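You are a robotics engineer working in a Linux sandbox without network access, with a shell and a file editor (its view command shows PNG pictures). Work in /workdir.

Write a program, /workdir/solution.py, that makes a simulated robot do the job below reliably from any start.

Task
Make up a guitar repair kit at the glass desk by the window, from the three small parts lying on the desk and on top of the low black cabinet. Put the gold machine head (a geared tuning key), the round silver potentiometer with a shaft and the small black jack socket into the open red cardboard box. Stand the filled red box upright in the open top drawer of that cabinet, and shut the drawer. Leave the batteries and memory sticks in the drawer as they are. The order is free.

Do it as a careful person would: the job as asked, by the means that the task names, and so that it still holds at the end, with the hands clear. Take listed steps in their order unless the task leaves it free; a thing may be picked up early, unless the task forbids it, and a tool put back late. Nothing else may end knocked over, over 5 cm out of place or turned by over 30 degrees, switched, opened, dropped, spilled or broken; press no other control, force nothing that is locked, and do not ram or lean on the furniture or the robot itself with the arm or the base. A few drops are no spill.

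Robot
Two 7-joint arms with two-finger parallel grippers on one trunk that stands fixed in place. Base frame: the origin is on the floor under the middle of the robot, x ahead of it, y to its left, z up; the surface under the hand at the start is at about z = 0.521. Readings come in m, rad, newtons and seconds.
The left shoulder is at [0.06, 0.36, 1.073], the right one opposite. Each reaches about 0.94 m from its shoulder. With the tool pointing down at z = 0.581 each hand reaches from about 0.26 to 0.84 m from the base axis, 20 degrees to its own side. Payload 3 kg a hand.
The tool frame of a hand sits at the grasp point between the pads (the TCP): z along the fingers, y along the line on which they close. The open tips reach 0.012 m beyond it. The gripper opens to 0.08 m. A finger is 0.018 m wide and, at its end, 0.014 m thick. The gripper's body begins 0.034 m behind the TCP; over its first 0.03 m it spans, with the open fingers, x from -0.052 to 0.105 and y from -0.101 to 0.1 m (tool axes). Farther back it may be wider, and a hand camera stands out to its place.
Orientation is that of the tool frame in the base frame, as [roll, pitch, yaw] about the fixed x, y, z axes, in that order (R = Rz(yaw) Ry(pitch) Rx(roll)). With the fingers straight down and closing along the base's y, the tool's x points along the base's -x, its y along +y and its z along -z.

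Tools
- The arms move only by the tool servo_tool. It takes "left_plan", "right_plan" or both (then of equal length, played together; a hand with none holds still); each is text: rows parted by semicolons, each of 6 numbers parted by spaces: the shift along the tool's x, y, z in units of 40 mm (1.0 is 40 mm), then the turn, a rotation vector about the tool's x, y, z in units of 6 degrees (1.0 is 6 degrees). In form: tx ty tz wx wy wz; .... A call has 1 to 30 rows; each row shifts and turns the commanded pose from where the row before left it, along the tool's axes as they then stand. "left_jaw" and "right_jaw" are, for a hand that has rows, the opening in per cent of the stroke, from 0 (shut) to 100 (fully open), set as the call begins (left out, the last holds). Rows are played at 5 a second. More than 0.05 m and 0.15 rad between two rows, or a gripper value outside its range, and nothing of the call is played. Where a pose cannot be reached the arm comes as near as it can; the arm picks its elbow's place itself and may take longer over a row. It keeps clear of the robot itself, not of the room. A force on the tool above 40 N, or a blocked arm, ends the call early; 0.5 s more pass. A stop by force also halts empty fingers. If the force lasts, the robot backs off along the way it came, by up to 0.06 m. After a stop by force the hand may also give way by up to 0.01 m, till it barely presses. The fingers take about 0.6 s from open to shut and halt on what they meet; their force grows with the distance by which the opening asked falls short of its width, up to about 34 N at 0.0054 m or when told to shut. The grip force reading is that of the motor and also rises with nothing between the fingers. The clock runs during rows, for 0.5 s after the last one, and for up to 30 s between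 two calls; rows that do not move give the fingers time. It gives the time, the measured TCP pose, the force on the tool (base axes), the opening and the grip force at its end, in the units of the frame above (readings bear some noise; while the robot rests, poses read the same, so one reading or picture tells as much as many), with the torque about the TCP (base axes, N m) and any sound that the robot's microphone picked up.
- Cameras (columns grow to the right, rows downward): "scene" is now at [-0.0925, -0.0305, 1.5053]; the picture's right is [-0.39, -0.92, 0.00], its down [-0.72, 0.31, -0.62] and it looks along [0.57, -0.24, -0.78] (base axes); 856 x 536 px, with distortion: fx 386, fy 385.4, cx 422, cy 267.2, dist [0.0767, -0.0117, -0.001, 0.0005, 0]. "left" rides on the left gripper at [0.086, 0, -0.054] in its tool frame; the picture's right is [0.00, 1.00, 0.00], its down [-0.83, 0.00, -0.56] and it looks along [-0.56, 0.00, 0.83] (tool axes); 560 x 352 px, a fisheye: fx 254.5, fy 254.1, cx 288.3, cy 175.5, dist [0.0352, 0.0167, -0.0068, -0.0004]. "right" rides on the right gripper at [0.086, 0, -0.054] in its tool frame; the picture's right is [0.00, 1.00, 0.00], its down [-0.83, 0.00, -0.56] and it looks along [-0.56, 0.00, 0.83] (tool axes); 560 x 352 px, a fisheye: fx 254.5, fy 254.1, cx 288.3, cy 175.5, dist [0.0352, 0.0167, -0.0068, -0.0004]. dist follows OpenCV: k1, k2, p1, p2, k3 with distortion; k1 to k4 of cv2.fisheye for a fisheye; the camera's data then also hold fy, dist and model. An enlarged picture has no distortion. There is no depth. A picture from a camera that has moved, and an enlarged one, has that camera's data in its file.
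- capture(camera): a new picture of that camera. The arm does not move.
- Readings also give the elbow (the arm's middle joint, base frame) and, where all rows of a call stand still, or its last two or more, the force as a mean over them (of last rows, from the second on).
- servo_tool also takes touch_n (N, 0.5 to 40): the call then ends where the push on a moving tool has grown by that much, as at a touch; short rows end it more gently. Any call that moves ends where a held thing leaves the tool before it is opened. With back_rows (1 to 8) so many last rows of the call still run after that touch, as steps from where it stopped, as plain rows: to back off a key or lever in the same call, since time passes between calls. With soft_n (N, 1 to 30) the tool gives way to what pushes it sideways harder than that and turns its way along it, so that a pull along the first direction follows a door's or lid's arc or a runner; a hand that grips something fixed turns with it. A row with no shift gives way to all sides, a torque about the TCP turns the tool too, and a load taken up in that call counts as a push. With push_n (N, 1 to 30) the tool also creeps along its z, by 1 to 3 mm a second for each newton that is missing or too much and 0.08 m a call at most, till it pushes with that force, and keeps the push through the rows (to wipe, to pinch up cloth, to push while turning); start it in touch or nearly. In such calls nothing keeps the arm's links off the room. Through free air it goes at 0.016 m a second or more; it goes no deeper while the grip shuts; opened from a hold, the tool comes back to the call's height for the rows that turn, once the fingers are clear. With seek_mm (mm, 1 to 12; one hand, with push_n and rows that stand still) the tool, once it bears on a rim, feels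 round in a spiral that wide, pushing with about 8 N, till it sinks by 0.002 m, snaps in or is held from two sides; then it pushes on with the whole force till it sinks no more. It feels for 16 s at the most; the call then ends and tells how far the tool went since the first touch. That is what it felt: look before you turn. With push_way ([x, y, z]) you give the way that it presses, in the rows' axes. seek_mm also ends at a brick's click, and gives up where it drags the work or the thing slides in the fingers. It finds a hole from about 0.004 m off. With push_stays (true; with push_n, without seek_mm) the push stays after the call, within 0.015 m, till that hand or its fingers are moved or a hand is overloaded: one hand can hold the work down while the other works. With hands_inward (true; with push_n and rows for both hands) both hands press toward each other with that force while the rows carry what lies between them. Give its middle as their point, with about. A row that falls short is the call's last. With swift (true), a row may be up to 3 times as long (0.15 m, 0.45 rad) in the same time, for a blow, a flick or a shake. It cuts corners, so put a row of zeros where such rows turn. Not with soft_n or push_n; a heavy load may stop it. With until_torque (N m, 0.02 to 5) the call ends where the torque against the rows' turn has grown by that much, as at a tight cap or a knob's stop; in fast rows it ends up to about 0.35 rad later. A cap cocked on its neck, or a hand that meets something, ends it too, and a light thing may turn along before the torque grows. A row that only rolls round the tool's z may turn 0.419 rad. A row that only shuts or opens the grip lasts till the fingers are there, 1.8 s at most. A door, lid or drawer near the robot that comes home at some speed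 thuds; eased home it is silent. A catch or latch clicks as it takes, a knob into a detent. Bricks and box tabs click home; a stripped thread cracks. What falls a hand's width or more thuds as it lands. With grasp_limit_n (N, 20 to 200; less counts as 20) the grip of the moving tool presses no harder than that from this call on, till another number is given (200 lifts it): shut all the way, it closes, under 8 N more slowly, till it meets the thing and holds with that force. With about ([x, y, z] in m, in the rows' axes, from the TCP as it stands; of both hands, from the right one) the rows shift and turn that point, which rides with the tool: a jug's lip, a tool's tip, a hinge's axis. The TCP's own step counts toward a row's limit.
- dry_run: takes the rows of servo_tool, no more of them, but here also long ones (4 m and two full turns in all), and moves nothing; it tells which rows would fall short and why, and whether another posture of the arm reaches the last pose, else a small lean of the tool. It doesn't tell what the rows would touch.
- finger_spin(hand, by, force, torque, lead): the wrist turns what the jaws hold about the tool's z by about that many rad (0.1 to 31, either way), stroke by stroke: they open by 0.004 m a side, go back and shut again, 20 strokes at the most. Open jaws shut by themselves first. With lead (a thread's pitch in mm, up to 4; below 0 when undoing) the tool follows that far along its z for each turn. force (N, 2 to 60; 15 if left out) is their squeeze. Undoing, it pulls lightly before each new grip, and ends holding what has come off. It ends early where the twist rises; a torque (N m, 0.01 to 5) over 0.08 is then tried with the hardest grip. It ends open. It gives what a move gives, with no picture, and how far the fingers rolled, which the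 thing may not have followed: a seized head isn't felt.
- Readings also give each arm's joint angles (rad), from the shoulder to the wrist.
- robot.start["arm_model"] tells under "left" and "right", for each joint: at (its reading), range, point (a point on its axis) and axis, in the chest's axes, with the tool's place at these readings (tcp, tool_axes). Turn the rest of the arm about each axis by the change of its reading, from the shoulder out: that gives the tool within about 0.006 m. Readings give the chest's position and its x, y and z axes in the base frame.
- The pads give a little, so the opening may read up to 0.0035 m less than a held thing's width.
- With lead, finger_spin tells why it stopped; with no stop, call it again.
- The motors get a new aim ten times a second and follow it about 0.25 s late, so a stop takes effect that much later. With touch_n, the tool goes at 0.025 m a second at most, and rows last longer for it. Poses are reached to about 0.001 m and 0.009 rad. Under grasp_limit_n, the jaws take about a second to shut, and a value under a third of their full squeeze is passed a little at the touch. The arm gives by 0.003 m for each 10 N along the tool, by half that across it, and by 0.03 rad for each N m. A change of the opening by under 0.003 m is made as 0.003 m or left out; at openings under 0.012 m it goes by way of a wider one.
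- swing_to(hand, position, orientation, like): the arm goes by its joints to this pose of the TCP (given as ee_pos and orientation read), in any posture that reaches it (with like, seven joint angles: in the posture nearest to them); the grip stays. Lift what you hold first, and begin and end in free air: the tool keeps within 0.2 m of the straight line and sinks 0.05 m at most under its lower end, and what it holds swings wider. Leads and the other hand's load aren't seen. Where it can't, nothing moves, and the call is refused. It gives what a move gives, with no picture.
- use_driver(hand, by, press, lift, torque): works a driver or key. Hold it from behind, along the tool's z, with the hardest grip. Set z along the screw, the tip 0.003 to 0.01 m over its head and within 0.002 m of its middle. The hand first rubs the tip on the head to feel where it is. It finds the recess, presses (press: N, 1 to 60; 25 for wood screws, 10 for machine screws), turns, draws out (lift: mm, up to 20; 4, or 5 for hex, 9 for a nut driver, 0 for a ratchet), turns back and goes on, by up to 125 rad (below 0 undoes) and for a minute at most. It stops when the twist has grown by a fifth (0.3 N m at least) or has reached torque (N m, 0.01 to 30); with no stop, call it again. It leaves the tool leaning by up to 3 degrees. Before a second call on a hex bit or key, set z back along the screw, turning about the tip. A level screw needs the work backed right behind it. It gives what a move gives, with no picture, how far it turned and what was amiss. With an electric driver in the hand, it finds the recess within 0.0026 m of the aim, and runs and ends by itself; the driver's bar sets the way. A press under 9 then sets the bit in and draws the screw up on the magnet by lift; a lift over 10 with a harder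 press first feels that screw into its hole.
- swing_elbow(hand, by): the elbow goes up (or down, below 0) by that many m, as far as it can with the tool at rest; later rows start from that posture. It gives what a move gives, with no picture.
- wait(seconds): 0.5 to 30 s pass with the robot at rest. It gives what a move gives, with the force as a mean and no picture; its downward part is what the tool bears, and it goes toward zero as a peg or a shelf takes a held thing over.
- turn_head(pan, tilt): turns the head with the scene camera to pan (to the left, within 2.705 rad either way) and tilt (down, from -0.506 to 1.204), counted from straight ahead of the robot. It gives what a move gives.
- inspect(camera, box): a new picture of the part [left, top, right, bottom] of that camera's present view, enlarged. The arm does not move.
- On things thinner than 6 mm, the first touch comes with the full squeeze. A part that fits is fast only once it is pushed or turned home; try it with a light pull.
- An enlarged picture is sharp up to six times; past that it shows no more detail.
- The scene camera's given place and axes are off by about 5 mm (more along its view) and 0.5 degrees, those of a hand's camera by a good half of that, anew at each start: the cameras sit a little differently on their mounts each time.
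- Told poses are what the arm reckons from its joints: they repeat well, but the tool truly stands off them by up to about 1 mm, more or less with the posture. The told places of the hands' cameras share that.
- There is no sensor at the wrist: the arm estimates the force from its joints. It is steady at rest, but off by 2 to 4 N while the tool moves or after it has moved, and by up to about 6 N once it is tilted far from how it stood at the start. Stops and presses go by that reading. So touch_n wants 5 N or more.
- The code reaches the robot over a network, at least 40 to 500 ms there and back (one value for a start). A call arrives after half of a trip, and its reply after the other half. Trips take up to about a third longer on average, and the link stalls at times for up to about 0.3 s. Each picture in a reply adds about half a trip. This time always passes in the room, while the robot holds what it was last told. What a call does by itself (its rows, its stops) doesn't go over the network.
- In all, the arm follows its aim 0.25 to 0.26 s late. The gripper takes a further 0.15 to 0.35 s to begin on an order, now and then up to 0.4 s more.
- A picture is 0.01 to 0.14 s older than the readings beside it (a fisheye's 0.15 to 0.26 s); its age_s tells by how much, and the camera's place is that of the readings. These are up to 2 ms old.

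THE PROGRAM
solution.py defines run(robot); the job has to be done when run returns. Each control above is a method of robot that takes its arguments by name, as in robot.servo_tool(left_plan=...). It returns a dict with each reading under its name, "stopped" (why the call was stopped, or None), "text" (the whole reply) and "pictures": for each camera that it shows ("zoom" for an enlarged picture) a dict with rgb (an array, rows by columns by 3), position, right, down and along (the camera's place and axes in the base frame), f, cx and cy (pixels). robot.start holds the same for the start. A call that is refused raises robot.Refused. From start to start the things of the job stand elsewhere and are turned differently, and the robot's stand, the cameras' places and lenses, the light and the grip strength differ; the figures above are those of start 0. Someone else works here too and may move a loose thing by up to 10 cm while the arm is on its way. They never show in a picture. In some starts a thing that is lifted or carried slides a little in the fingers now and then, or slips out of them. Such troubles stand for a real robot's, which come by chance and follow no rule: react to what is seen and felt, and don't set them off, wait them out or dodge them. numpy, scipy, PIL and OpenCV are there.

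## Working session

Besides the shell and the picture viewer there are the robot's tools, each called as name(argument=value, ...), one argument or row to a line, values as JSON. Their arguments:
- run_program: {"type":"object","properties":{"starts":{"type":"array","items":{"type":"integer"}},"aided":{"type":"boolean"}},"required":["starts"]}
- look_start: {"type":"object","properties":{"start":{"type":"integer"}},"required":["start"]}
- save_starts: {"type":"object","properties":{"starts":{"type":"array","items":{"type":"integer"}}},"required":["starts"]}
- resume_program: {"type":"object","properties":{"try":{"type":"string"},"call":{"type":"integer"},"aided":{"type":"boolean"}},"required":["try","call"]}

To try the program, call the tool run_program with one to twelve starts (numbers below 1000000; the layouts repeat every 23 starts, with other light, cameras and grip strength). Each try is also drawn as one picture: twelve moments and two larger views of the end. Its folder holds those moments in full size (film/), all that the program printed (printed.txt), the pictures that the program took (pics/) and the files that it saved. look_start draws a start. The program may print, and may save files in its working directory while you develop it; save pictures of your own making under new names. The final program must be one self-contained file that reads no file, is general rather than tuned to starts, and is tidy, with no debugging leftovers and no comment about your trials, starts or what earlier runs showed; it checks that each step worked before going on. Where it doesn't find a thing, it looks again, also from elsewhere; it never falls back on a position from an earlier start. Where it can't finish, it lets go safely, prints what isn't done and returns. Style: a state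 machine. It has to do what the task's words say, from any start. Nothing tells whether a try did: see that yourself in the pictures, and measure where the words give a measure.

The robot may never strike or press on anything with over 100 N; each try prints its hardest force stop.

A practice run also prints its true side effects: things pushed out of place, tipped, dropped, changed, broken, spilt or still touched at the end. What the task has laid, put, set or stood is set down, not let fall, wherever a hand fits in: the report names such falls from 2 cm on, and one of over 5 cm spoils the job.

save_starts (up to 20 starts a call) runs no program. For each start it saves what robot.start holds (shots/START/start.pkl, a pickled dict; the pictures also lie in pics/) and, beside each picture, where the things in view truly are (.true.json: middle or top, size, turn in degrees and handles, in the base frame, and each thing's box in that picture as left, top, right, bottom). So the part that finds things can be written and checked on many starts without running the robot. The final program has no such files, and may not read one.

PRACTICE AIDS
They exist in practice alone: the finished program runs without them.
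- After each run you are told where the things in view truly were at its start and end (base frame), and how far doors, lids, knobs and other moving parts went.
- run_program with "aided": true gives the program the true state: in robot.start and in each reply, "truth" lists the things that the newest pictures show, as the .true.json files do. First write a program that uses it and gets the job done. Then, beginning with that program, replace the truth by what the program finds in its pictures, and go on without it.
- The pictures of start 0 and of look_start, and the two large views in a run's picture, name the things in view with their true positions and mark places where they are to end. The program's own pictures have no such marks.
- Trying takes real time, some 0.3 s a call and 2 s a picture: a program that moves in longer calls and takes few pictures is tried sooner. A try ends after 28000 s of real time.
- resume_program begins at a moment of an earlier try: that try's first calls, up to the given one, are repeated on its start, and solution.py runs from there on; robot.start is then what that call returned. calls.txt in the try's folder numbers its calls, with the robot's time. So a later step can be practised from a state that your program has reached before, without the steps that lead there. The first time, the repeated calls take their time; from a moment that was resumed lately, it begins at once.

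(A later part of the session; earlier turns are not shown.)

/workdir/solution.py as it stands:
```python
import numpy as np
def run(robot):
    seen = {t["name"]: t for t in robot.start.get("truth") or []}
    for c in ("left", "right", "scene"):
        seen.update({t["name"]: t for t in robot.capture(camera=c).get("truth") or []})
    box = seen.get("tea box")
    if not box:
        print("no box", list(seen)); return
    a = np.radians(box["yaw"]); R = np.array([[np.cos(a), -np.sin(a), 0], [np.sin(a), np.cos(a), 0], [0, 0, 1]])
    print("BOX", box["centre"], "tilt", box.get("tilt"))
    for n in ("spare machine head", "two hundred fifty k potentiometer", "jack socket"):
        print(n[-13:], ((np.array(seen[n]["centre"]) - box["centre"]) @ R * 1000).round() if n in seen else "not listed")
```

resume_program(
  try="runs/026_start129",
  call=149,
  aided=true,
)

```text
start 129: the program ran to its end; ended at 255 s after 3 calls; force stops 0; side effects: none; picture: runs/030_start129/film.png
truly, at the start (base frame, m): spare machine head middle [0.779, -0.351, 0.708], turned 167.0 degrees; tea box middle [0.796, -0.034, 0.789], turned 164.0 degrees; two hundred fifty k potentiometer middle [0.616, 0.314, 0.765], turned 78.0 degrees; jack socket middle [0.934, 0.263, 0.758], turned 23.0 degrees; vcab top [0.629, -0.438, 0.521], turned -90.0 degrees; vase cabinet top drawer middle [0.57, -0.438, 0.563], slid to 0.3 (shut 0.0, open 0.328); desk lamp arm middle [0.963, 0.089, 1.136], turned to -0.0 degrees (shut -25.0, open 20.0)
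truly, at the end (base frame, m): spare machine head middle [0.554, -0.423, 0.542], turned -85.0 degrees; tea box middle [0.563, -0.44, 0.56], turned 0.0 degrees; vcab top [0.629, -0.438, 0.521], turned -90.0 degrees; vase cabinet top drawer middle [0.57, -0.438, 0.563], slid to 0.2998 (shut 0.0, open 0.328); vase cabinet lock middle [0.41, -0.573, 0.555], turned to 0.0 degrees (shut 0.0, open 90.0); memory stick middle [0.782, -0.418, 0.525], turned -92.0 degrees; memory stick middle [0.783, -0.394, 0.525], turned -91.0 degrees; memory stick middle [0.781, -0.37, 0.525], turned -92.0 degrees; memory stick middle [0.781, -0.346, 0.525], turned -89.0 degrees; nine volt battery middle [0.799, -0.526, 0.543], turned -89.0 degrees; vase cabinet middle drawer middle [0.867, -0.438, 0.368], slid to 0.0 (shut 0.0, open 0.328); computer mouse middle [0.355, 0.725, 0.675], turned 20.0 degrees
truly, parts that move: vase cabinet top drawer slides from 0 (shut) to 328 (open) mm: 300 at the start, 299.8 to 300 on the way, 299.8 at the end; desk lamp arm turns from -25 (shut) to 20 (open) degrees: -0 at the start, -0 to -0 on the way, -0 at the end; printer power button slides from 0 (shut) to 2 (open) mm: -0 at the start, -0 to -0 on the way, -0 at the end; desk lamp switch turns from -7 (shut) to 7 (open) degrees: 7 at the start, 7 to 7 on the way, 7 at the end; outer tower top drawer slides from 0 (shut) to 296 (open) mm: 0 at the start, 0 to 0 on the way, 0 at the end; monitor power button slides from 0 (shut) to 2 (open) mm: -0 at the start, -0 to -0 on the way, -0 at the end; inner tower top drawer slides from 0 (shut) to 296 (open) mm: 0 at the start, 0 to 0 on the way, 0 at the end; east blind slat five turns from -3 (shut) to 80 (open) degrees: 39 at the start, 39 to 39 on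 the way, 39 at the end
BOX [0.563, -0.44, 0.56] tilt 0
 machine head [ -9.  17. -18.]
potentiometer [ 22.  -1. -21.]
jack socket [-12.  -8. -28.]
```

resume_program(
  try="runs/026_start130",
  call=151,
  aided=true,
)

```text
start 130: the program ran to its end; ended at 312 s after 3 calls; force stops 0; side effects: none; picture: runs/031_start130/film.png
truly, at the start (base frame, m): spare machine head middle [0.893, -0.529, 0.708], turned -37.0 degrees; tea box middle [0.807, 0.068, 0.789], turned -146.0 degrees; two hundred fifty k potentiometer middle [0.655, 0.18, 0.765], turned 174.0 degrees; jack socket middle [0.778, 0.232, 0.758], turned -56.0 degrees; vcab top [0.579, -0.488, 0.521], turned -90.0 degrees; vase cabinet top drawer middle [0.52, -0.488, 0.563], slid to 0.3 (shut 0.0, open 0.328)
truly, at the end (base frame, m): spare machine head middle [0.514, -0.483, 0.554], turned 83.0 degrees; tea box middle [0.513, -0.482, 0.56], turned -180.0 degrees; vcab top [0.579, -0.488, 0.521], turned -90.0 degrees; vase cabinet top drawer middle [0.52, -0.488, 0.563], slid to 0.2999 (shut 0.0, open 0.328); memory stick middle [0.732, -0.468, 0.525], turned -92.0 degrees; memory stick middle [0.733, -0.444, 0.525], turned -91.0 degrees; memory stick middle [0.73, -0.42, 0.525], turned -92.0 degrees; nine volt battery middle [0.75, -0.542, 0.543], turned -82.0 degrees; memory stick middle [0.731, -0.396, 0.525], turned -89.0 degrees; vase cabinet middle drawer middle [0.817, -0.488, 0.368], slid to 0.0 (shut 0.0, open 0.328); computer mouse middle [0.305, 0.675, 0.675], turned 20.0 degrees
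truly, parts that move: vase cabinet top drawer slides from 0 (shut) to 328 (open) mm: 300 at the start, 299.9 to 300 on the way, 299.9 at the end; printer power button slides from 0 (shut) to 2 (open) mm: -0 at the start, -0 to -0 on the way, -0 at the end; desk lamp arm turns from -25 (shut) to 20 (open) degrees: -0 at the start, -0 to -0 on the way, -0 at the end; desk lamp switch turns from -7 (shut) to 7 (open) degrees: 7 at the start, 7 to 7 on the way, 7 at the end; outer tower top drawer slides from 0 (shut) to 296 (open) mm: 0 at the start, 0 to 0 on the way, 0 at the end; inner tower top drawer slides from 0 (shut) to 296 (open) mm: 0 at the start, 0 to 0 on the way, 0 at the end; vase cabinet middle drawer slides from 0 (shut) to 328 (open) mm: 0 at the start, 0 to 0 on the way, 0 at the end; vase cabinet lock turns from 0 (shut) to 90 (open) degrees: -0 at the start, -0 to -0 on the way, 0 at the end
BOX [0.513, -0.482, 0.56] tilt 0
 machine head [-1.  1. -6.]
potentiometer [ 27.  -0. -21.]
jack socket [-12.   2. -28.]
```

resume_program(
  try="runs/026_start131",
  call=134,
  aided=true,
)

```text
start 131: the program ran to its end; ended at 254 s after 3 calls; force stops 0; side effects: none; picture: runs/032_start131/film.png
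truly, at the start (base frame, m): spare machine head middle [0.937, 0.227, 0.708], turned -165.0 degrees; tea box middle [0.534, 0.319, 0.789], turned 174.0 degrees; two hundred fifty k potentiometer middle [0.326, 0.584, 0.765], turned -101.0 degrees; jack socket middle [0.447, 0.668, 0.758], turned 65.0 degrees; vcab top [0.719, 0.1, 0.521], turned -45.0 degrees; vase cabinet top drawer middle [0.678, 0.058, 0.563], slid to 0.3 (shut 0.0, open 0.328); desk lamp arm middle [0.583, 0.708, 1.136], turned to -0.0 degrees (shut -25.0, open 20.0); desk lamp switch middle [0.641, 0.59, 0.791], turned to 7.0 degrees (shut -7.0, open 7.0)
truly, at the end (base frame, m): spare machine head middle [0.663, 0.041, 0.561], turned -12.0 degrees; tea box middle [0.673, 0.053, 0.56], turned -135.0 degrees; vcab top [0.719, 0.1, 0.521], turned -45.0 degrees; vase cabinet top drawer middle [0.678, 0.058, 0.563], slid to 0.3 (shut 0.0, open 0.328); vase cabinet lock middle [0.66, -0.151, 0.555], turned to 0.0 degrees (shut 0.0, open 90.0); memory stick middle [0.813, 0.221, 0.525], turned -47.0 degrees; memory stick middle [0.797, 0.239, 0.525], turned -46.0 degrees; memory stick middle [0.778, 0.255, 0.525], turned -47.0 degrees; nine volt battery middle [0.879, 0.182, 0.543], turned -37.0 degrees; memory stick middle [0.761, 0.272, 0.525], turned -44.0 degrees; nine volt battery middle [0.901, 0.158, 0.543], turned -44.0 degrees; vase cabinet middle drawer middle [0.887, 0.267, 0.368], slid to 0.0 (shut 0.0, open 0.328)
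truly, parts that move: vase cabinet top drawer slides from 0 (shut) to 328 (open) mm: 300 at the start, 300 to 300 on the way, 300 at the end; desk lamp arm turns from -25 (shut) to 20 (open) degrees: -0 at the start, -0 to -0 on the way, -0 at the end; desk lamp switch turns from -7 (shut) to 7 (open) degrees: 7 at the start, 7 to 7 on the way, 7 at the end; inner tower top drawer slides from 0 (shut) to 296 (open) mm: 0 at the start, 0 to 0 on the way, 0 at the end; outer tower top drawer slides from 0 (shut) to 296 (open) mm: 0 at the start, 0 to 0 on the way, 0 at the end; vase cabinet middle drawer slides from 0 (shut) to 328 (open) mm: 0 at the start, 0 to 0 on the way, 0 at the end; vase cabinet lock turns from 0 (shut) to 90 (open) degrees: -0 at the start, -0 to -0 on the way, 0 at the end
BOX [0.673, 0.053, 0.56] tilt 0
 machine head [16.  1.  1.]
potentiometer [ 25.   3. -21.]
jack socket [-13.   1. -28.]
```

resume_program(
  try="runs/026_start132",
  call=137,
  aided=true,
)

```text
start 132: the program ran to its end; ended at 243 s after 3 calls; force stops 0; side effects: none; picture: runs/033_start132/film.png
truly, at the start (base frame, m): spare machine head middle [0.877, -0.271, 0.708], turned 171.0 degrees; tea box middle [0.605, 0.014, 0.789], turned 18.0 degrees; two hundred fifty k potentiometer middle [0.842, 0.194, 0.765], turned 92.0 degrees; jack socket middle [0.866, 0.27, 0.758], turned -26.0 degrees; vcab top [0.579, -0.388, 0.521], turned -90.0 degrees; vase cabinet top drawer middle [0.52, -0.388, 0.563], slid to 0.3 (shut 0.0, open 0.328); desk lamp arm middle [0.913, 0.139, 1.136], turned to -0.0 degrees (shut -25.0, open 20.0); desk lamp switch middle [0.871, 0.014, 0.791], turned to 7.0 degrees (shut -7.0, open 7.0)
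truly, at the end (base frame, m): spare machine head middle [0.504, -0.382, 0.554], turned -95.0 degrees; tea box middle [0.506, -0.384, 0.56], turned -2.0 degrees; vase cabinet top drawer middle [0.52, -0.388, 0.563], slid to 0.2999 (shut 0.0, open 0.328); vase cabinet lock middle [0.36, -0.523, 0.555], turned to 0.0 degrees (shut 0.0, open 90.0); memory stick middle [0.732, -0.368, 0.525], turned -92.0 degrees; memory stick middle [0.733, -0.344, 0.525], turned -91.0 degrees; memory stick middle [0.73, -0.32, 0.525], turned -92.0 degrees; nine volt battery middle [0.75, -0.442, 0.543], turned -82.0 degrees; memory stick middle [0.731, -0.296, 0.525], turned -89.0 degrees; nine volt battery middle [0.749, -0.476, 0.543], turned -89.0 degrees; vase cabinet middle drawer middle [0.817, -0.388, 0.368], slid to 0.0 (shut 0.0, open 0.328); computer mouse middle [0.305, 0.775, 0.675], turned 20.0 degrees
truly, parts that move: vase cabinet top drawer slides from 0 (shut) to 328 (open) mm: 300 at the start, 299.9 to 300 on the way, 299.9 at the end; desk lamp arm turns from -25 (shut) to 20 (open) degrees: -0 at the start, -0 to -0 on the way, -0 at the end; desk lamp switch turns from -7 (shut) to 7 (open) degrees: 7 at the start, 7 to 7 on the way, 7 at the end; printer power button slides from 0 (shut) to 2 (open) mm: -0 at the start, -0 to -0 on the way, -0 at the end; inner tower top drawer slides from 0 (shut) to 296 (open) mm: 0 at the start, 0 to 0 on the way, 0 at the end; outer tower top drawer slides from 0 (shut) to 296 (open) mm: 0 at the start, 0 to 0 on the way, 0 at the end; vase cabinet lock turns from 0 (shut) to 90 (open) degrees: -0 at the start, -0 to -0 on the way, 0 at the end; vase cabinet middle drawer slides from 0 (shut) to 328 (open) mm: 0 at the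 start, 0 to 0 on the way, 0 at the end
BOX [0.506, -0.384, 0.56] tilt 0
 machine head [-2.  2. -6.]
potentiometer [ 24.  -1. -21.]
jack socket [-14.   1. -28.]
```

resume_program(
  try="runs/026_start133",
  call=137,
  aided=true,
)

```text
start 133: the program ran to its end; ended at 284 s after 3 calls; force stops 0; side effects: none; picture: runs/034_start133/film.png
truly, at the start (base frame, m): spare machine head middle [0.759, -0.31, 0.708], turned 26.0 degrees; tea box middle [0.621, 0.053, 0.789], turned -4.0 degrees; two hundred fifty k potentiometer middle [0.597, 0.292, 0.765], turned -99.0 degrees; jack socket middle [0.729, 0.218, 0.758], turned -55.0 degrees; vcab top [0.579, -0.388, 0.521], turned -90.0 degrees; vase cabinet top drawer middle [0.52, -0.388, 0.563], slid to 0.3 (shut 0.0, open 0.328); desk lamp arm middle [0.913, 0.139, 1.136], turned to -0.0 degrees (shut -25.0, open 20.0); desk lamp switch middle [0.871, 0.014, 0.791], turned to 7.0 degrees (shut -7.0, open 7.0); desk lamp middle [0.913, 0.014, 0.933], turned 0.0 degrees
truly, at the end (base frame, m): spare machine head middle [0.521, -0.37, 0.542], turned 93.0 degrees; tea box middle [0.515, -0.388, 0.56], turned 0.0 degrees; vase cabinet top drawer middle [0.52, -0.388, 0.563], slid to 0.2999 (shut 0.0, open 0.328); vase cabinet lock middle [0.36, -0.523, 0.555], turned to 0.0 degrees (shut 0.0, open 90.0); memory stick middle [0.732, -0.368, 0.525], turned -92.0 degrees; memory stick middle [0.733, -0.344, 0.525], turned -91.0 degrees; memory stick middle [0.73, -0.32, 0.525], turned -92.0 degrees; nine volt battery middle [0.75, -0.442, 0.543], turned -82.0 degrees; memory stick middle [0.731, -0.296, 0.525], turned -89.0 degrees; nine volt battery middle [0.749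, -0.476, 0.543], turned -89.0 degrees; vase cabinet middle drawer middle [0.817, -0.388, 0.368], slid to 0.0 (shut 0.0, open 0.328); computer mouse middle [0.305, 0.775, 0.675], turned 20.0 degrees
truly, parts that move: vase cabinet top drawer slides from 0 (shut) to 328 (open) mm: 300 at the start, 299.9 to 300 on the way, 299.9 at the end; desk lamp arm turns from -25 (shut) to 20 (open) degrees: -0 at the start, -0 to -0 on the way, -0 at the end; desk lamp switch turns from -7 (shut) to 7 (open) degrees: 7 at the start, 7 to 7 on the way, 7 at the end; printer power button slides from 0 (shut) to 2 (open) mm: -0 at the start, -0 to -0 on the way, -0 at the end; inner tower top drawer slides from 0 (shut) to 296 (open) mm: 0 at the start, 0 to 0 on the way, 0 at the end; outer tower top drawer slides from 0 (shut) to 296 (open) mm: 0 at the start, 0 to 0 on the way, 0 at the end; vase cabinet lock turns from 0 (shut) to 90 (open) degrees: -0 at the start, -0 to -0 on the way, 0 at the end; vase cabinet middle drawer slides from 0 (shut) to 328 (open) mm: 0 at the start, 0 to 0 on the way, 0 at the end
BOX [0.515, -0.388, 0.56] tilt 0
 machine head [  6.  18. -18.]
potentiometer [ 23.  -3. -21.]
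jack socket [-22.  -2. -28.]
```

resume_program(
  try="runs/026_start134",
  call=155,
  aided=true,
)

```text
start 134: the program ran to its end; ended at 289 s after 3 calls; force stops 0; side effects: none; picture: runs/035_start134/film.png
truly, at the start (base frame, m): spare machine head middle [0.866, -0.319, 0.708], turned -151.0 degrees; tea box middle [0.825, 0.095, 0.789], turned 127.0 degrees; two hundred fifty k potentiometer middle [0.971, 0.354, 0.765], turned 87.0 degrees; jack socket middle [0.921, 0.322, 0.758], turned 122.0 degrees; vcab top [0.729, -0.238, 0.521], turned -90.0 degrees; vase cabinet top drawer middle [0.67, -0.238, 0.563], slid to 0.3 (shut 0.0, open 0.328)
truly, at the end (base frame, m): tea box middle [0.671, -0.237, 0.56], turned -1.0 degrees; vase cabinet top drawer middle [0.67, -0.238, 0.563], slid to 0.2999 (shut 0.0, open 0.328); vase cabinet lock middle [0.51, -0.373, 0.555], turned to 0.0 degrees (shut 0.0, open 90.0); memory stick middle [0.882, -0.218, 0.525], turned -92.0 degrees; memory stick middle [0.883, -0.194, 0.525], turned -91.0 degrees; memory stick middle [0.88, -0.17, 0.525], turned -92.0 degrees; nine volt battery middle [0.9, -0.292, 0.543], turned -82.0 degrees; memory stick middle [0.881, -0.146, 0.525], turned -89.0 degrees; nine volt battery middle [0.899, -0.326, 0.543], turned -89.0 degrees; vase cabinet middle drawer middle [0.967, -0.238, 0.368], slid to 0.0 (shut 0.0, open 0.328)
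truly, parts that move: vase cabinet top drawer slides from 0 (shut) to 328 (open) mm: 300 at the start, 299.9 to 300 on the way, 299.9 at the end; desk lamp arm turns from -25 (shut) to 20 (open) degrees: -0 at the start, -0 to -0 on the way, -0 at the end; desk lamp switch turns from -7 (shut) to 7 (open) degrees: 7 at the start, 7 to 7 on the way, 7 at the end; outer tower top drawer slides from 0 (shut) to 296 (open) mm: 0 at the start, 0 to 0 on the way, 0 at the end; inner tower top drawer slides from 0 (shut) to 296 (open) mm: 0 at the start, 0 to 0 on the way, 0 at the end; vase cabinet lock turns from 0 (shut) to 90 (open) degrees: -0 at the start, -0 to -0 on the way, 0 at the end; vase cabinet middle drawer slides from 0 (shut) to 328 (open) mm: 0 at the start, 0 to 0 on the way, 0 at the end; laminator heat knob turns from 0 (shut) to 270 (open) degrees: 0 at the start, 0 to 0 on the way, 0 at the end
BOX [0.671, -0.237, 0.56] tilt 0
 machine head [  7. -12.  -9.]
potentiometer [ 23.   6. -21.]
jack socket [-18.  14. -28.]
```

resume_program(
  try="runs/026_start135",
  call=144,
  aided=true,
)

```text
start 135: the program ran to its end; ended at 246 s after 3 calls; force stops 0; side effects: none; picture: runs/036_start135/film.png
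truly, at the start (base frame, m): spare machine head middle [0.88, -0.29, 0.708], turned -69.0 degrees; tea box middle [0.671, -0.15, 0.789], turned -7.0 degrees; two hundred fifty k potentiometer middle [0.775, 0.259, 0.765], turned 98.0 degrees; jack socket middle [0.738, 0.305, 0.758], turned -96.0 degrees; vcab top [0.629, -0.438, 0.521], turned -90.0 degrees; vase cabinet top drawer middle [0.57, -0.438, 0.563], slid to 0.3 (shut 0.0, open 0.328); desk lamp arm middle [0.963, 0.089, 1.136], turned to -0.0 degrees (shut -25.0, open 20.0)
truly, at the end (base frame, m): spare machine head middle [0.565, -0.44, 0.558], turned 81.0 degrees; tea box middle [0.564, -0.44, 0.56], turned 179.0 degrees; vase cabinet top drawer middle [0.57, -0.438, 0.563], slid to 0.2999 (shut 0.0, open 0.328); vase cabinet lock middle [0.41, -0.573, 0.555], turned to 0.0 degrees (shut 0.0, open 90.0); memory stick middle [0.782, -0.418, 0.525], turned -92.0 degrees; memory stick middle [0.783, -0.394, 0.525], turned -91.0 degrees; memory stick middle [0.78, -0.37, 0.525], turned -92.0 degrees; memory stick middle [0.781, -0.346, 0.525], turned -89.0 degrees; nine volt battery middle [0.799, -0.526, 0.543], turned -89.0 degrees; vase cabinet middle drawer middle [0.867, -0.438, 0.368], slid to 0.0 (shut 0.0, open 0.328); computer mouse middle [0.355, 0.725, 0.675], turned 20.0 degrees
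truly, parts that move: vase cabinet top drawer slides from 0 (shut) to 328 (open) mm: 300 at the start, 299.9 to 300 on the way, 299.9 at the end; desk lamp arm turns from -25 (shut) to 20 (open) degrees: -0 at the start, -0 to -0 on the way, -0 at the end; desk lamp switch turns from -7 (shut) to 7 (open) degrees: 7 at the start, 7 to 7 on the way, 7 at the end; outer tower top drawer slides from 0 (shut) to 296 (open) mm: 0 at the start, 0 to 0 on the way, 0 at the end; inner tower top drawer slides from 0 (shut) to 296 (open) mm: 0 at the start, 0 to 0 on the way, 0 at the end; vase cabinet lock turns from 0 (shut) to 90 (open) degrees: -0 at the start, -0 to -0 on the way, 0 at the end; vase cabinet middle drawer slides from 0 (shut) to 328 (open) mm: 0 at the start, 0 to 0 on the way, 0 at the end
BOX [0.564, -0.44, 0.56] tilt 0
 machine head [-1. -0. -2.]
potentiometer [ 20.  -3. -21.]
jack socket [-13.  -2. -28.]
```

resume_program(
  try="runs/025_start114",
  call=165,
  aided=true,
)

```text
start 114: the program ran to its end; ended at 328 s after 3 calls; force stops 0; side effects: none; picture: runs/037_start114/film.png
truly, at the start (base frame, m): spare machine head middle [0.702, 0.766, 0.708], turned 65.0 degrees; tea box middle [0.363, 0.852, 0.789], turned -121.0 degrees; two hundred fifty k potentiometer middle [-0.007, 1.132, 0.765], turned -167.0 degrees; jack socket middle [0.063, 1.017, 0.758], turned 67.0 degrees; vcab top [0.472, 0.559, 0.521], turned -45.0 degrees; vase cabinet top drawer middle [0.43, 0.518, 0.563], slid to 0.3 (shut 0.0, open 0.328); desk lamp switch middle [0.394, 1.05, 0.791], turned to 7.0 degrees (shut -7.0, open 7.0)
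truly, at the end (base frame, m): spare machine head middle [0.433, 0.51, 0.555], turned -45.0 degrees; tea box middle [0.436, 0.523, 0.56], turned -134.0 degrees; vcab top [0.472, 0.559, 0.521], turned -45.0 degrees; vase cabinet top drawer middle [0.43, 0.518, 0.563], slid to 0.2999 (shut 0.0, open 0.328); memory stick middle [0.566, 0.681, 0.525], turned -47.0 degrees; memory stick middle [0.549, 0.699, 0.525], turned -46.0 degrees; memory stick middle [0.531, 0.714, 0.525], turned -47.0 degrees; nine volt battery middle [0.631, 0.642, 0.543], turned -37.0 degrees; memory stick middle [0.514, 0.731, 0.525], turned -44.0 degrees; nine volt battery middle [0.654, 0.618, 0.543], turned -44.0 degrees
truly, parts that move: vase cabinet top drawer slides from 0 (shut) to 328 (open) mm: 300 at the start, 299.9 to 300 on the way, 299.9 at the end; desk lamp switch turns from -7 (shut) to 7 (open) degrees: 7 at the start, 7 to 7 on the way, 7 at the end; vase cabinet lock turns from 0 (shut) to 90 (open) degrees: -0 at the start, -0 to -0 on the way, 0 at the end; vase cabinet middle drawer slides from 0 (shut) to 328 (open) mm: 0 at the start, 0 to 0 on the way, 0 at the end; outer tower top drawer slides from 0 (shut) to 296 (open) mm: 0 at the start, 0 to 0 on the way, 0 at the end; inner tower top drawer slides from 0 (shut) to 296 (open) mm: 0 at the start, 0 to 0 on the way, 0 at the end
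BOX [0.436, 0.523, 0.56] tilt 0
 machine head [11.  7. -5.]
potentiometer [ 19.  -1. -21.]
jack socket [-18.   2. -28.]
```

resume_program(
  try="runs/025_start118",
  call=156,
  aided=true,
)

```text
start 118: the program ran to its end; ended at 309 s after 3 calls; force stops 0; side effects: none; picture: runs/038_start118/film.png
truly, at the start (base frame, m): spare machine head middle [0.794, -0.431, 0.708], turned 180.0 degrees; tea box middle [0.71, -0.109, 0.789], turned -107.0 degrees; two hundred fifty k potentiometer middle [0.578, 0.347, 0.765], turned 89.0 degrees; jack socket middle [0.835, 0.331, 0.758], turned 144.0 degrees; vcab top [0.579, -0.438, 0.521], turned -90.0 degrees; vase cabinet top drawer middle [0.52, -0.438, 0.563], slid to 0.3 (shut 0.0, open 0.328)
truly, at the end (base frame, m): spare machine head middle [0.505, -0.431, 0.564], turned -79.0 degrees; tea box middle [0.514, -0.433, 0.56], turned -178.0 degrees; vase cabinet top drawer middle [0.52, -0.438, 0.563], slid to 0.3 (shut 0.0, open 0.328); vase cabinet lock middle [0.36, -0.573, 0.555], turned to 0.0 degrees (shut 0.0, open 90.0); memory stick middle [0.732, -0.418, 0.525], turned -92.0 degrees; memory stick middle [0.733, -0.394, 0.525], turned -91.0 degrees; memory stick middle [0.73, -0.37, 0.525], turned -92.0 degrees; nine volt battery middle [0.75, -0.492, 0.543], turned -82.0 degrees; memory stick middle [0.731, -0.346, 0.525], turned -89.0 degrees; nine volt battery middle [0.749, -0.526, 0.543], turned -89.0 degrees; vase cabinet middle drawer middle [0.817, -0.438, 0.368], slid to 0.0 (shut 0.0, open 0.328); computer mouse middle [0.305, 0.725, 0.675], turned 20.0 degrees
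truly, parts that move: vase cabinet top drawer slides from 0 (shut) to 328 (open) mm: 300 at the start, 300 to 300 on the way, 300 at the end; printer power button slides from 0 (shut) to 2 (open) mm: -0 at the start, -0 to -0 on the way, -0 at the end; desk lamp switch turns from -7 (shut) to 7 (open) degrees: 7 at the start, 7 to 7 on the way, 7 at the end; desk lamp arm turns from -25 (shut) to 20 (open) degrees: -0 at the start, -0 to -0 on the way, -0 at the end; outer tower top drawer slides from 0 (shut) to 296 (open) mm: 0 at the start, 0 to 0 on the way, 0 at the end; monitor power button slides from 0 (shut) to 2 (open) mm: -0 at the start, -0 to -0 on the way, -0 at the end; inner tower top drawer slides from 0 (shut) to 296 (open) mm: 0 at the start, 0 to 0 on the way, 0 at the end; vase cabinet middle drawer slides from 0 (shut) to 328 (open) mm: 0 at the start, 0 to 0 on the way, 0 at the end
BOX [0.514, -0.433, 0.56] tilt 0
 machine head [ 9. -2.  4.]
potentiometer [ 28.   5. -21.]
jack socket [ -8.  -3. -28.]
```

resume_program(
  try="runs/025_start115",
  call=132,
  aided=true,
)

```text
start 115: the program ran to its end; ended at 246 s after 3 calls; force stops 0; side effects: none; picture: runs/039_start115/film.png
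truly, at the start (base frame, m): spare machine head middle [0.767, -0.546, 0.708], turned 86.0 degrees; tea box middle [0.699, -0.05, 0.789], turned -157.0 degrees; two hundred fifty k potentiometer middle [0.62, 0.28, 0.765], turned 68.0 degrees; jack socket middle [0.756, 0.09, 0.758], turned -72.0 degrees; vcab top [0.579, -0.488, 0.521], turned -90.0 degrees; vase cabinet top drawer middle [0.52, -0.488, 0.563], slid to 0.3 (shut 0.0, open 0.328)
truly, at the end (base frame, m): tea box middle [0.509, -0.484, 0.56], turned -180.0 degrees; vcab top [0.579, -0.488, 0.521], turned -90.0 degrees; vase cabinet top drawer middle [0.52, -0.488, 0.563], slid to 0.3 (shut 0.0, open 0.328); memory stick middle [0.731, -0.468, 0.525], turned -92.0 degrees; memory stick middle [0.733, -0.444, 0.525], turned -91.0 degrees; memory stick middle [0.73, -0.42, 0.525], turned -92.0 degrees; memory stick middle [0.73, -0.396, 0.525], turned -89.0 degrees; vase cabinet middle drawer middle [0.817, -0.488, 0.368], slid to 0.0 (shut 0.0, open 0.328); computer mouse middle [0.305, 0.675, 0.675], turned 20.0 degrees
truly, parts that move: vase cabinet top drawer slides from 0 (shut) to 328 (open) mm: 300 at the start, 300 to 300 on the way, 300 at the end; printer power button slides from 0 (shut) to 2 (open) mm: -0 at the start, -0 to -0 on the way, -0 at the end; desk lamp arm turns from -25 (shut) to 20 (open) degrees: -0 at the start, -0 to -0 on the way, -0 at the end; desk lamp switch turns from -7 (shut) to 7 (open) degrees: 7 at the start, 7 to 7 on the way, 7 at the end; inner tower top drawer slides from 0 (shut) to 296 (open) mm: 0 at the start, 0 to 0 on the way, 0 at the end; outer tower top drawer slides from 0 (shut) to 296 (open) mm: 0 at the start, 0 to 0 on the way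, 0 at the end; vase cabinet middle drawer slides from 0 (shut) to 328 (open) mm: 0 at the start, 0 to 0 on the way, 0 at the end; laminator heat knob turns from 0 (shut) to 270 (open) degrees: 0 at the start, 0 to 0 on the way, 0 at the end
BOX [0.509, -0.484, 0.56] tilt 0
 machine head [  4.  19. -10.]
potentiometer [ 26.  -2. -21.]
jack socket [-14.   2. -28.]
```

resume_program(
  try="runs/025_start120",
  call=189,
  aided=true,
)

```text
start 120: the program ran to its end; ended at 380 s after 3 calls; force stops 0; side effects: none; picture: runs/040_start120/film.png
truly, at the start (base frame, m): spare machine head middle [0.896, -0.646, 0.708], turned 130.0 degrees; tea box middle [0.565, -0.045, 0.789], turned 91.0 degrees; two hundred fifty k potentiometer middle [0.712, 0.16, 0.765], turned 123.0 degrees; jack socket middle [0.837, 0.12, 0.758], turned -78.0 degrees; vcab top [0.579, -0.488, 0.521], turned -90.0 degrees; vase cabinet top drawer middle [0.52, -0.488, 0.563], slid to 0.3 (shut 0.0, open 0.328); desk lamp arm middle [0.913, 0.039, 1.136], turned to -0.0 degrees (shut -25.0, open 20.0)
truly, at the end (base frame, m): tea box middle [0.511, -0.49, 0.56], turned 0.0 degrees; vase cabinet top drawer middle [0.52, -0.488, 0.563], slid to 0.3 (shut 0.0, open 0.328); memory stick middle [0.731, -0.468, 0.525], turned -92.0 degrees; memory stick middle [0.732, -0.444, 0.525], turned -91.0 degrees; memory stick middle [0.73, -0.42, 0.525], turned -92.0 degrees; nine volt battery middle [0.75, -0.542, 0.543], turned -82.0 degrees; memory stick middle [0.73, -0.396, 0.525], turned -89.0 degrees; nine volt battery middle [0.749, -0.576, 0.543], turned -89.0 degrees; vase cabinet middle drawer middle [0.817, -0.488, 0.368], slid to 0.0 (shut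 0.0, open 0.328); computer mouse middle [0.305, 0.675, 0.675], turned 20.0 degrees
truly, parts that move: vase cabinet top drawer slides from 0 (shut) to 328 (open) mm: 300 at the start, 300 to 300 on the way, 300 at the end; desk lamp arm turns from -25 (shut) to 20 (open) degrees: -0 at the start, -0 to -0 on the way, -0 at the end; printer power button slides from 0 (shut) to 2 (open) mm: -0 at the start, -0 to -0 on the way, -0 at the end; inner tower top drawer slides from 0 (shut) to 296 (open) mm: 0 at the start, 0 to 0 on the way, 0 at the end; desk lamp switch turns from -7 (shut) to 7 (open) degrees: 7 at the start, 7 to 7 on the way, 7 at the end; outer tower top drawer slides from 0 (shut) to 296 (open) mm: 0 at the start, 0 to 0 on the way, 0 at the end; laminator heat knob turns from 0 (shut) to 270 (open) degrees: 0 at the start, 0 to 0 on the way, 0 at the end; vase cabinet middle drawer slides from 0 (shut) to 328 (open) mm: 0 at the start, 0 to 0 on the way, 0 at the end
BOX [0.511, -0.49, 0.56] tilt 0
 machine head [  7.  21. -23.]
potentiometer [ 28.  -3. -21.]
jack socket [-18.   8. -28.]
```

```bash
cd /workdir; cp solution.py dev/stub_inside.py; cp dev/final_v2.py solution.py; cmp solution.py runs/026_start135/solution.py && echo restored; cd dev; ls o_m*; cat o_m1.txt | awk '{print $2}' | sort | uniq -c; cat o_m1.txt o0.txt o1.txt | grep FAIL | cut -c1-600; wc -l o0.txt o1.txt
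```

```text
restored
o_m1.txt
o_m2.txt
      1 FAIL
     91 ok
41 FAIL 22s pick:lj pick:lj pick:lp pick:rm stow:r ['moved jack socket', 'slip machine head', 'fall 74'] ['floor'] ['The machine head was not found.', 'Not done: the machine head is not known to be in the box.']
241 FAIL 13s STAGE:l pick:lj pick:lp pick:rm stow:r ['slip potentiometer', 'fall 101'] ['crush#74 [ 44. -34.  13.  29.]', 'crush#77 [ 64. -38.  -1.  15.]'] ["The potentiometer left the hand at the box's mouth and lies nowhere outside it."]
277 FAIL 17s pick:lj pick:lj pick:lp pick:rm pick:lj stow:r ['moved jack socket', 'moved jack socket', 'slip machine head', 'fall 74'] ['floor'] ['The machine head was not found.', 'Not done: the machine head is not known to be in the box.']
   46 o0.txt
   46 o1.txt
   92 total
```

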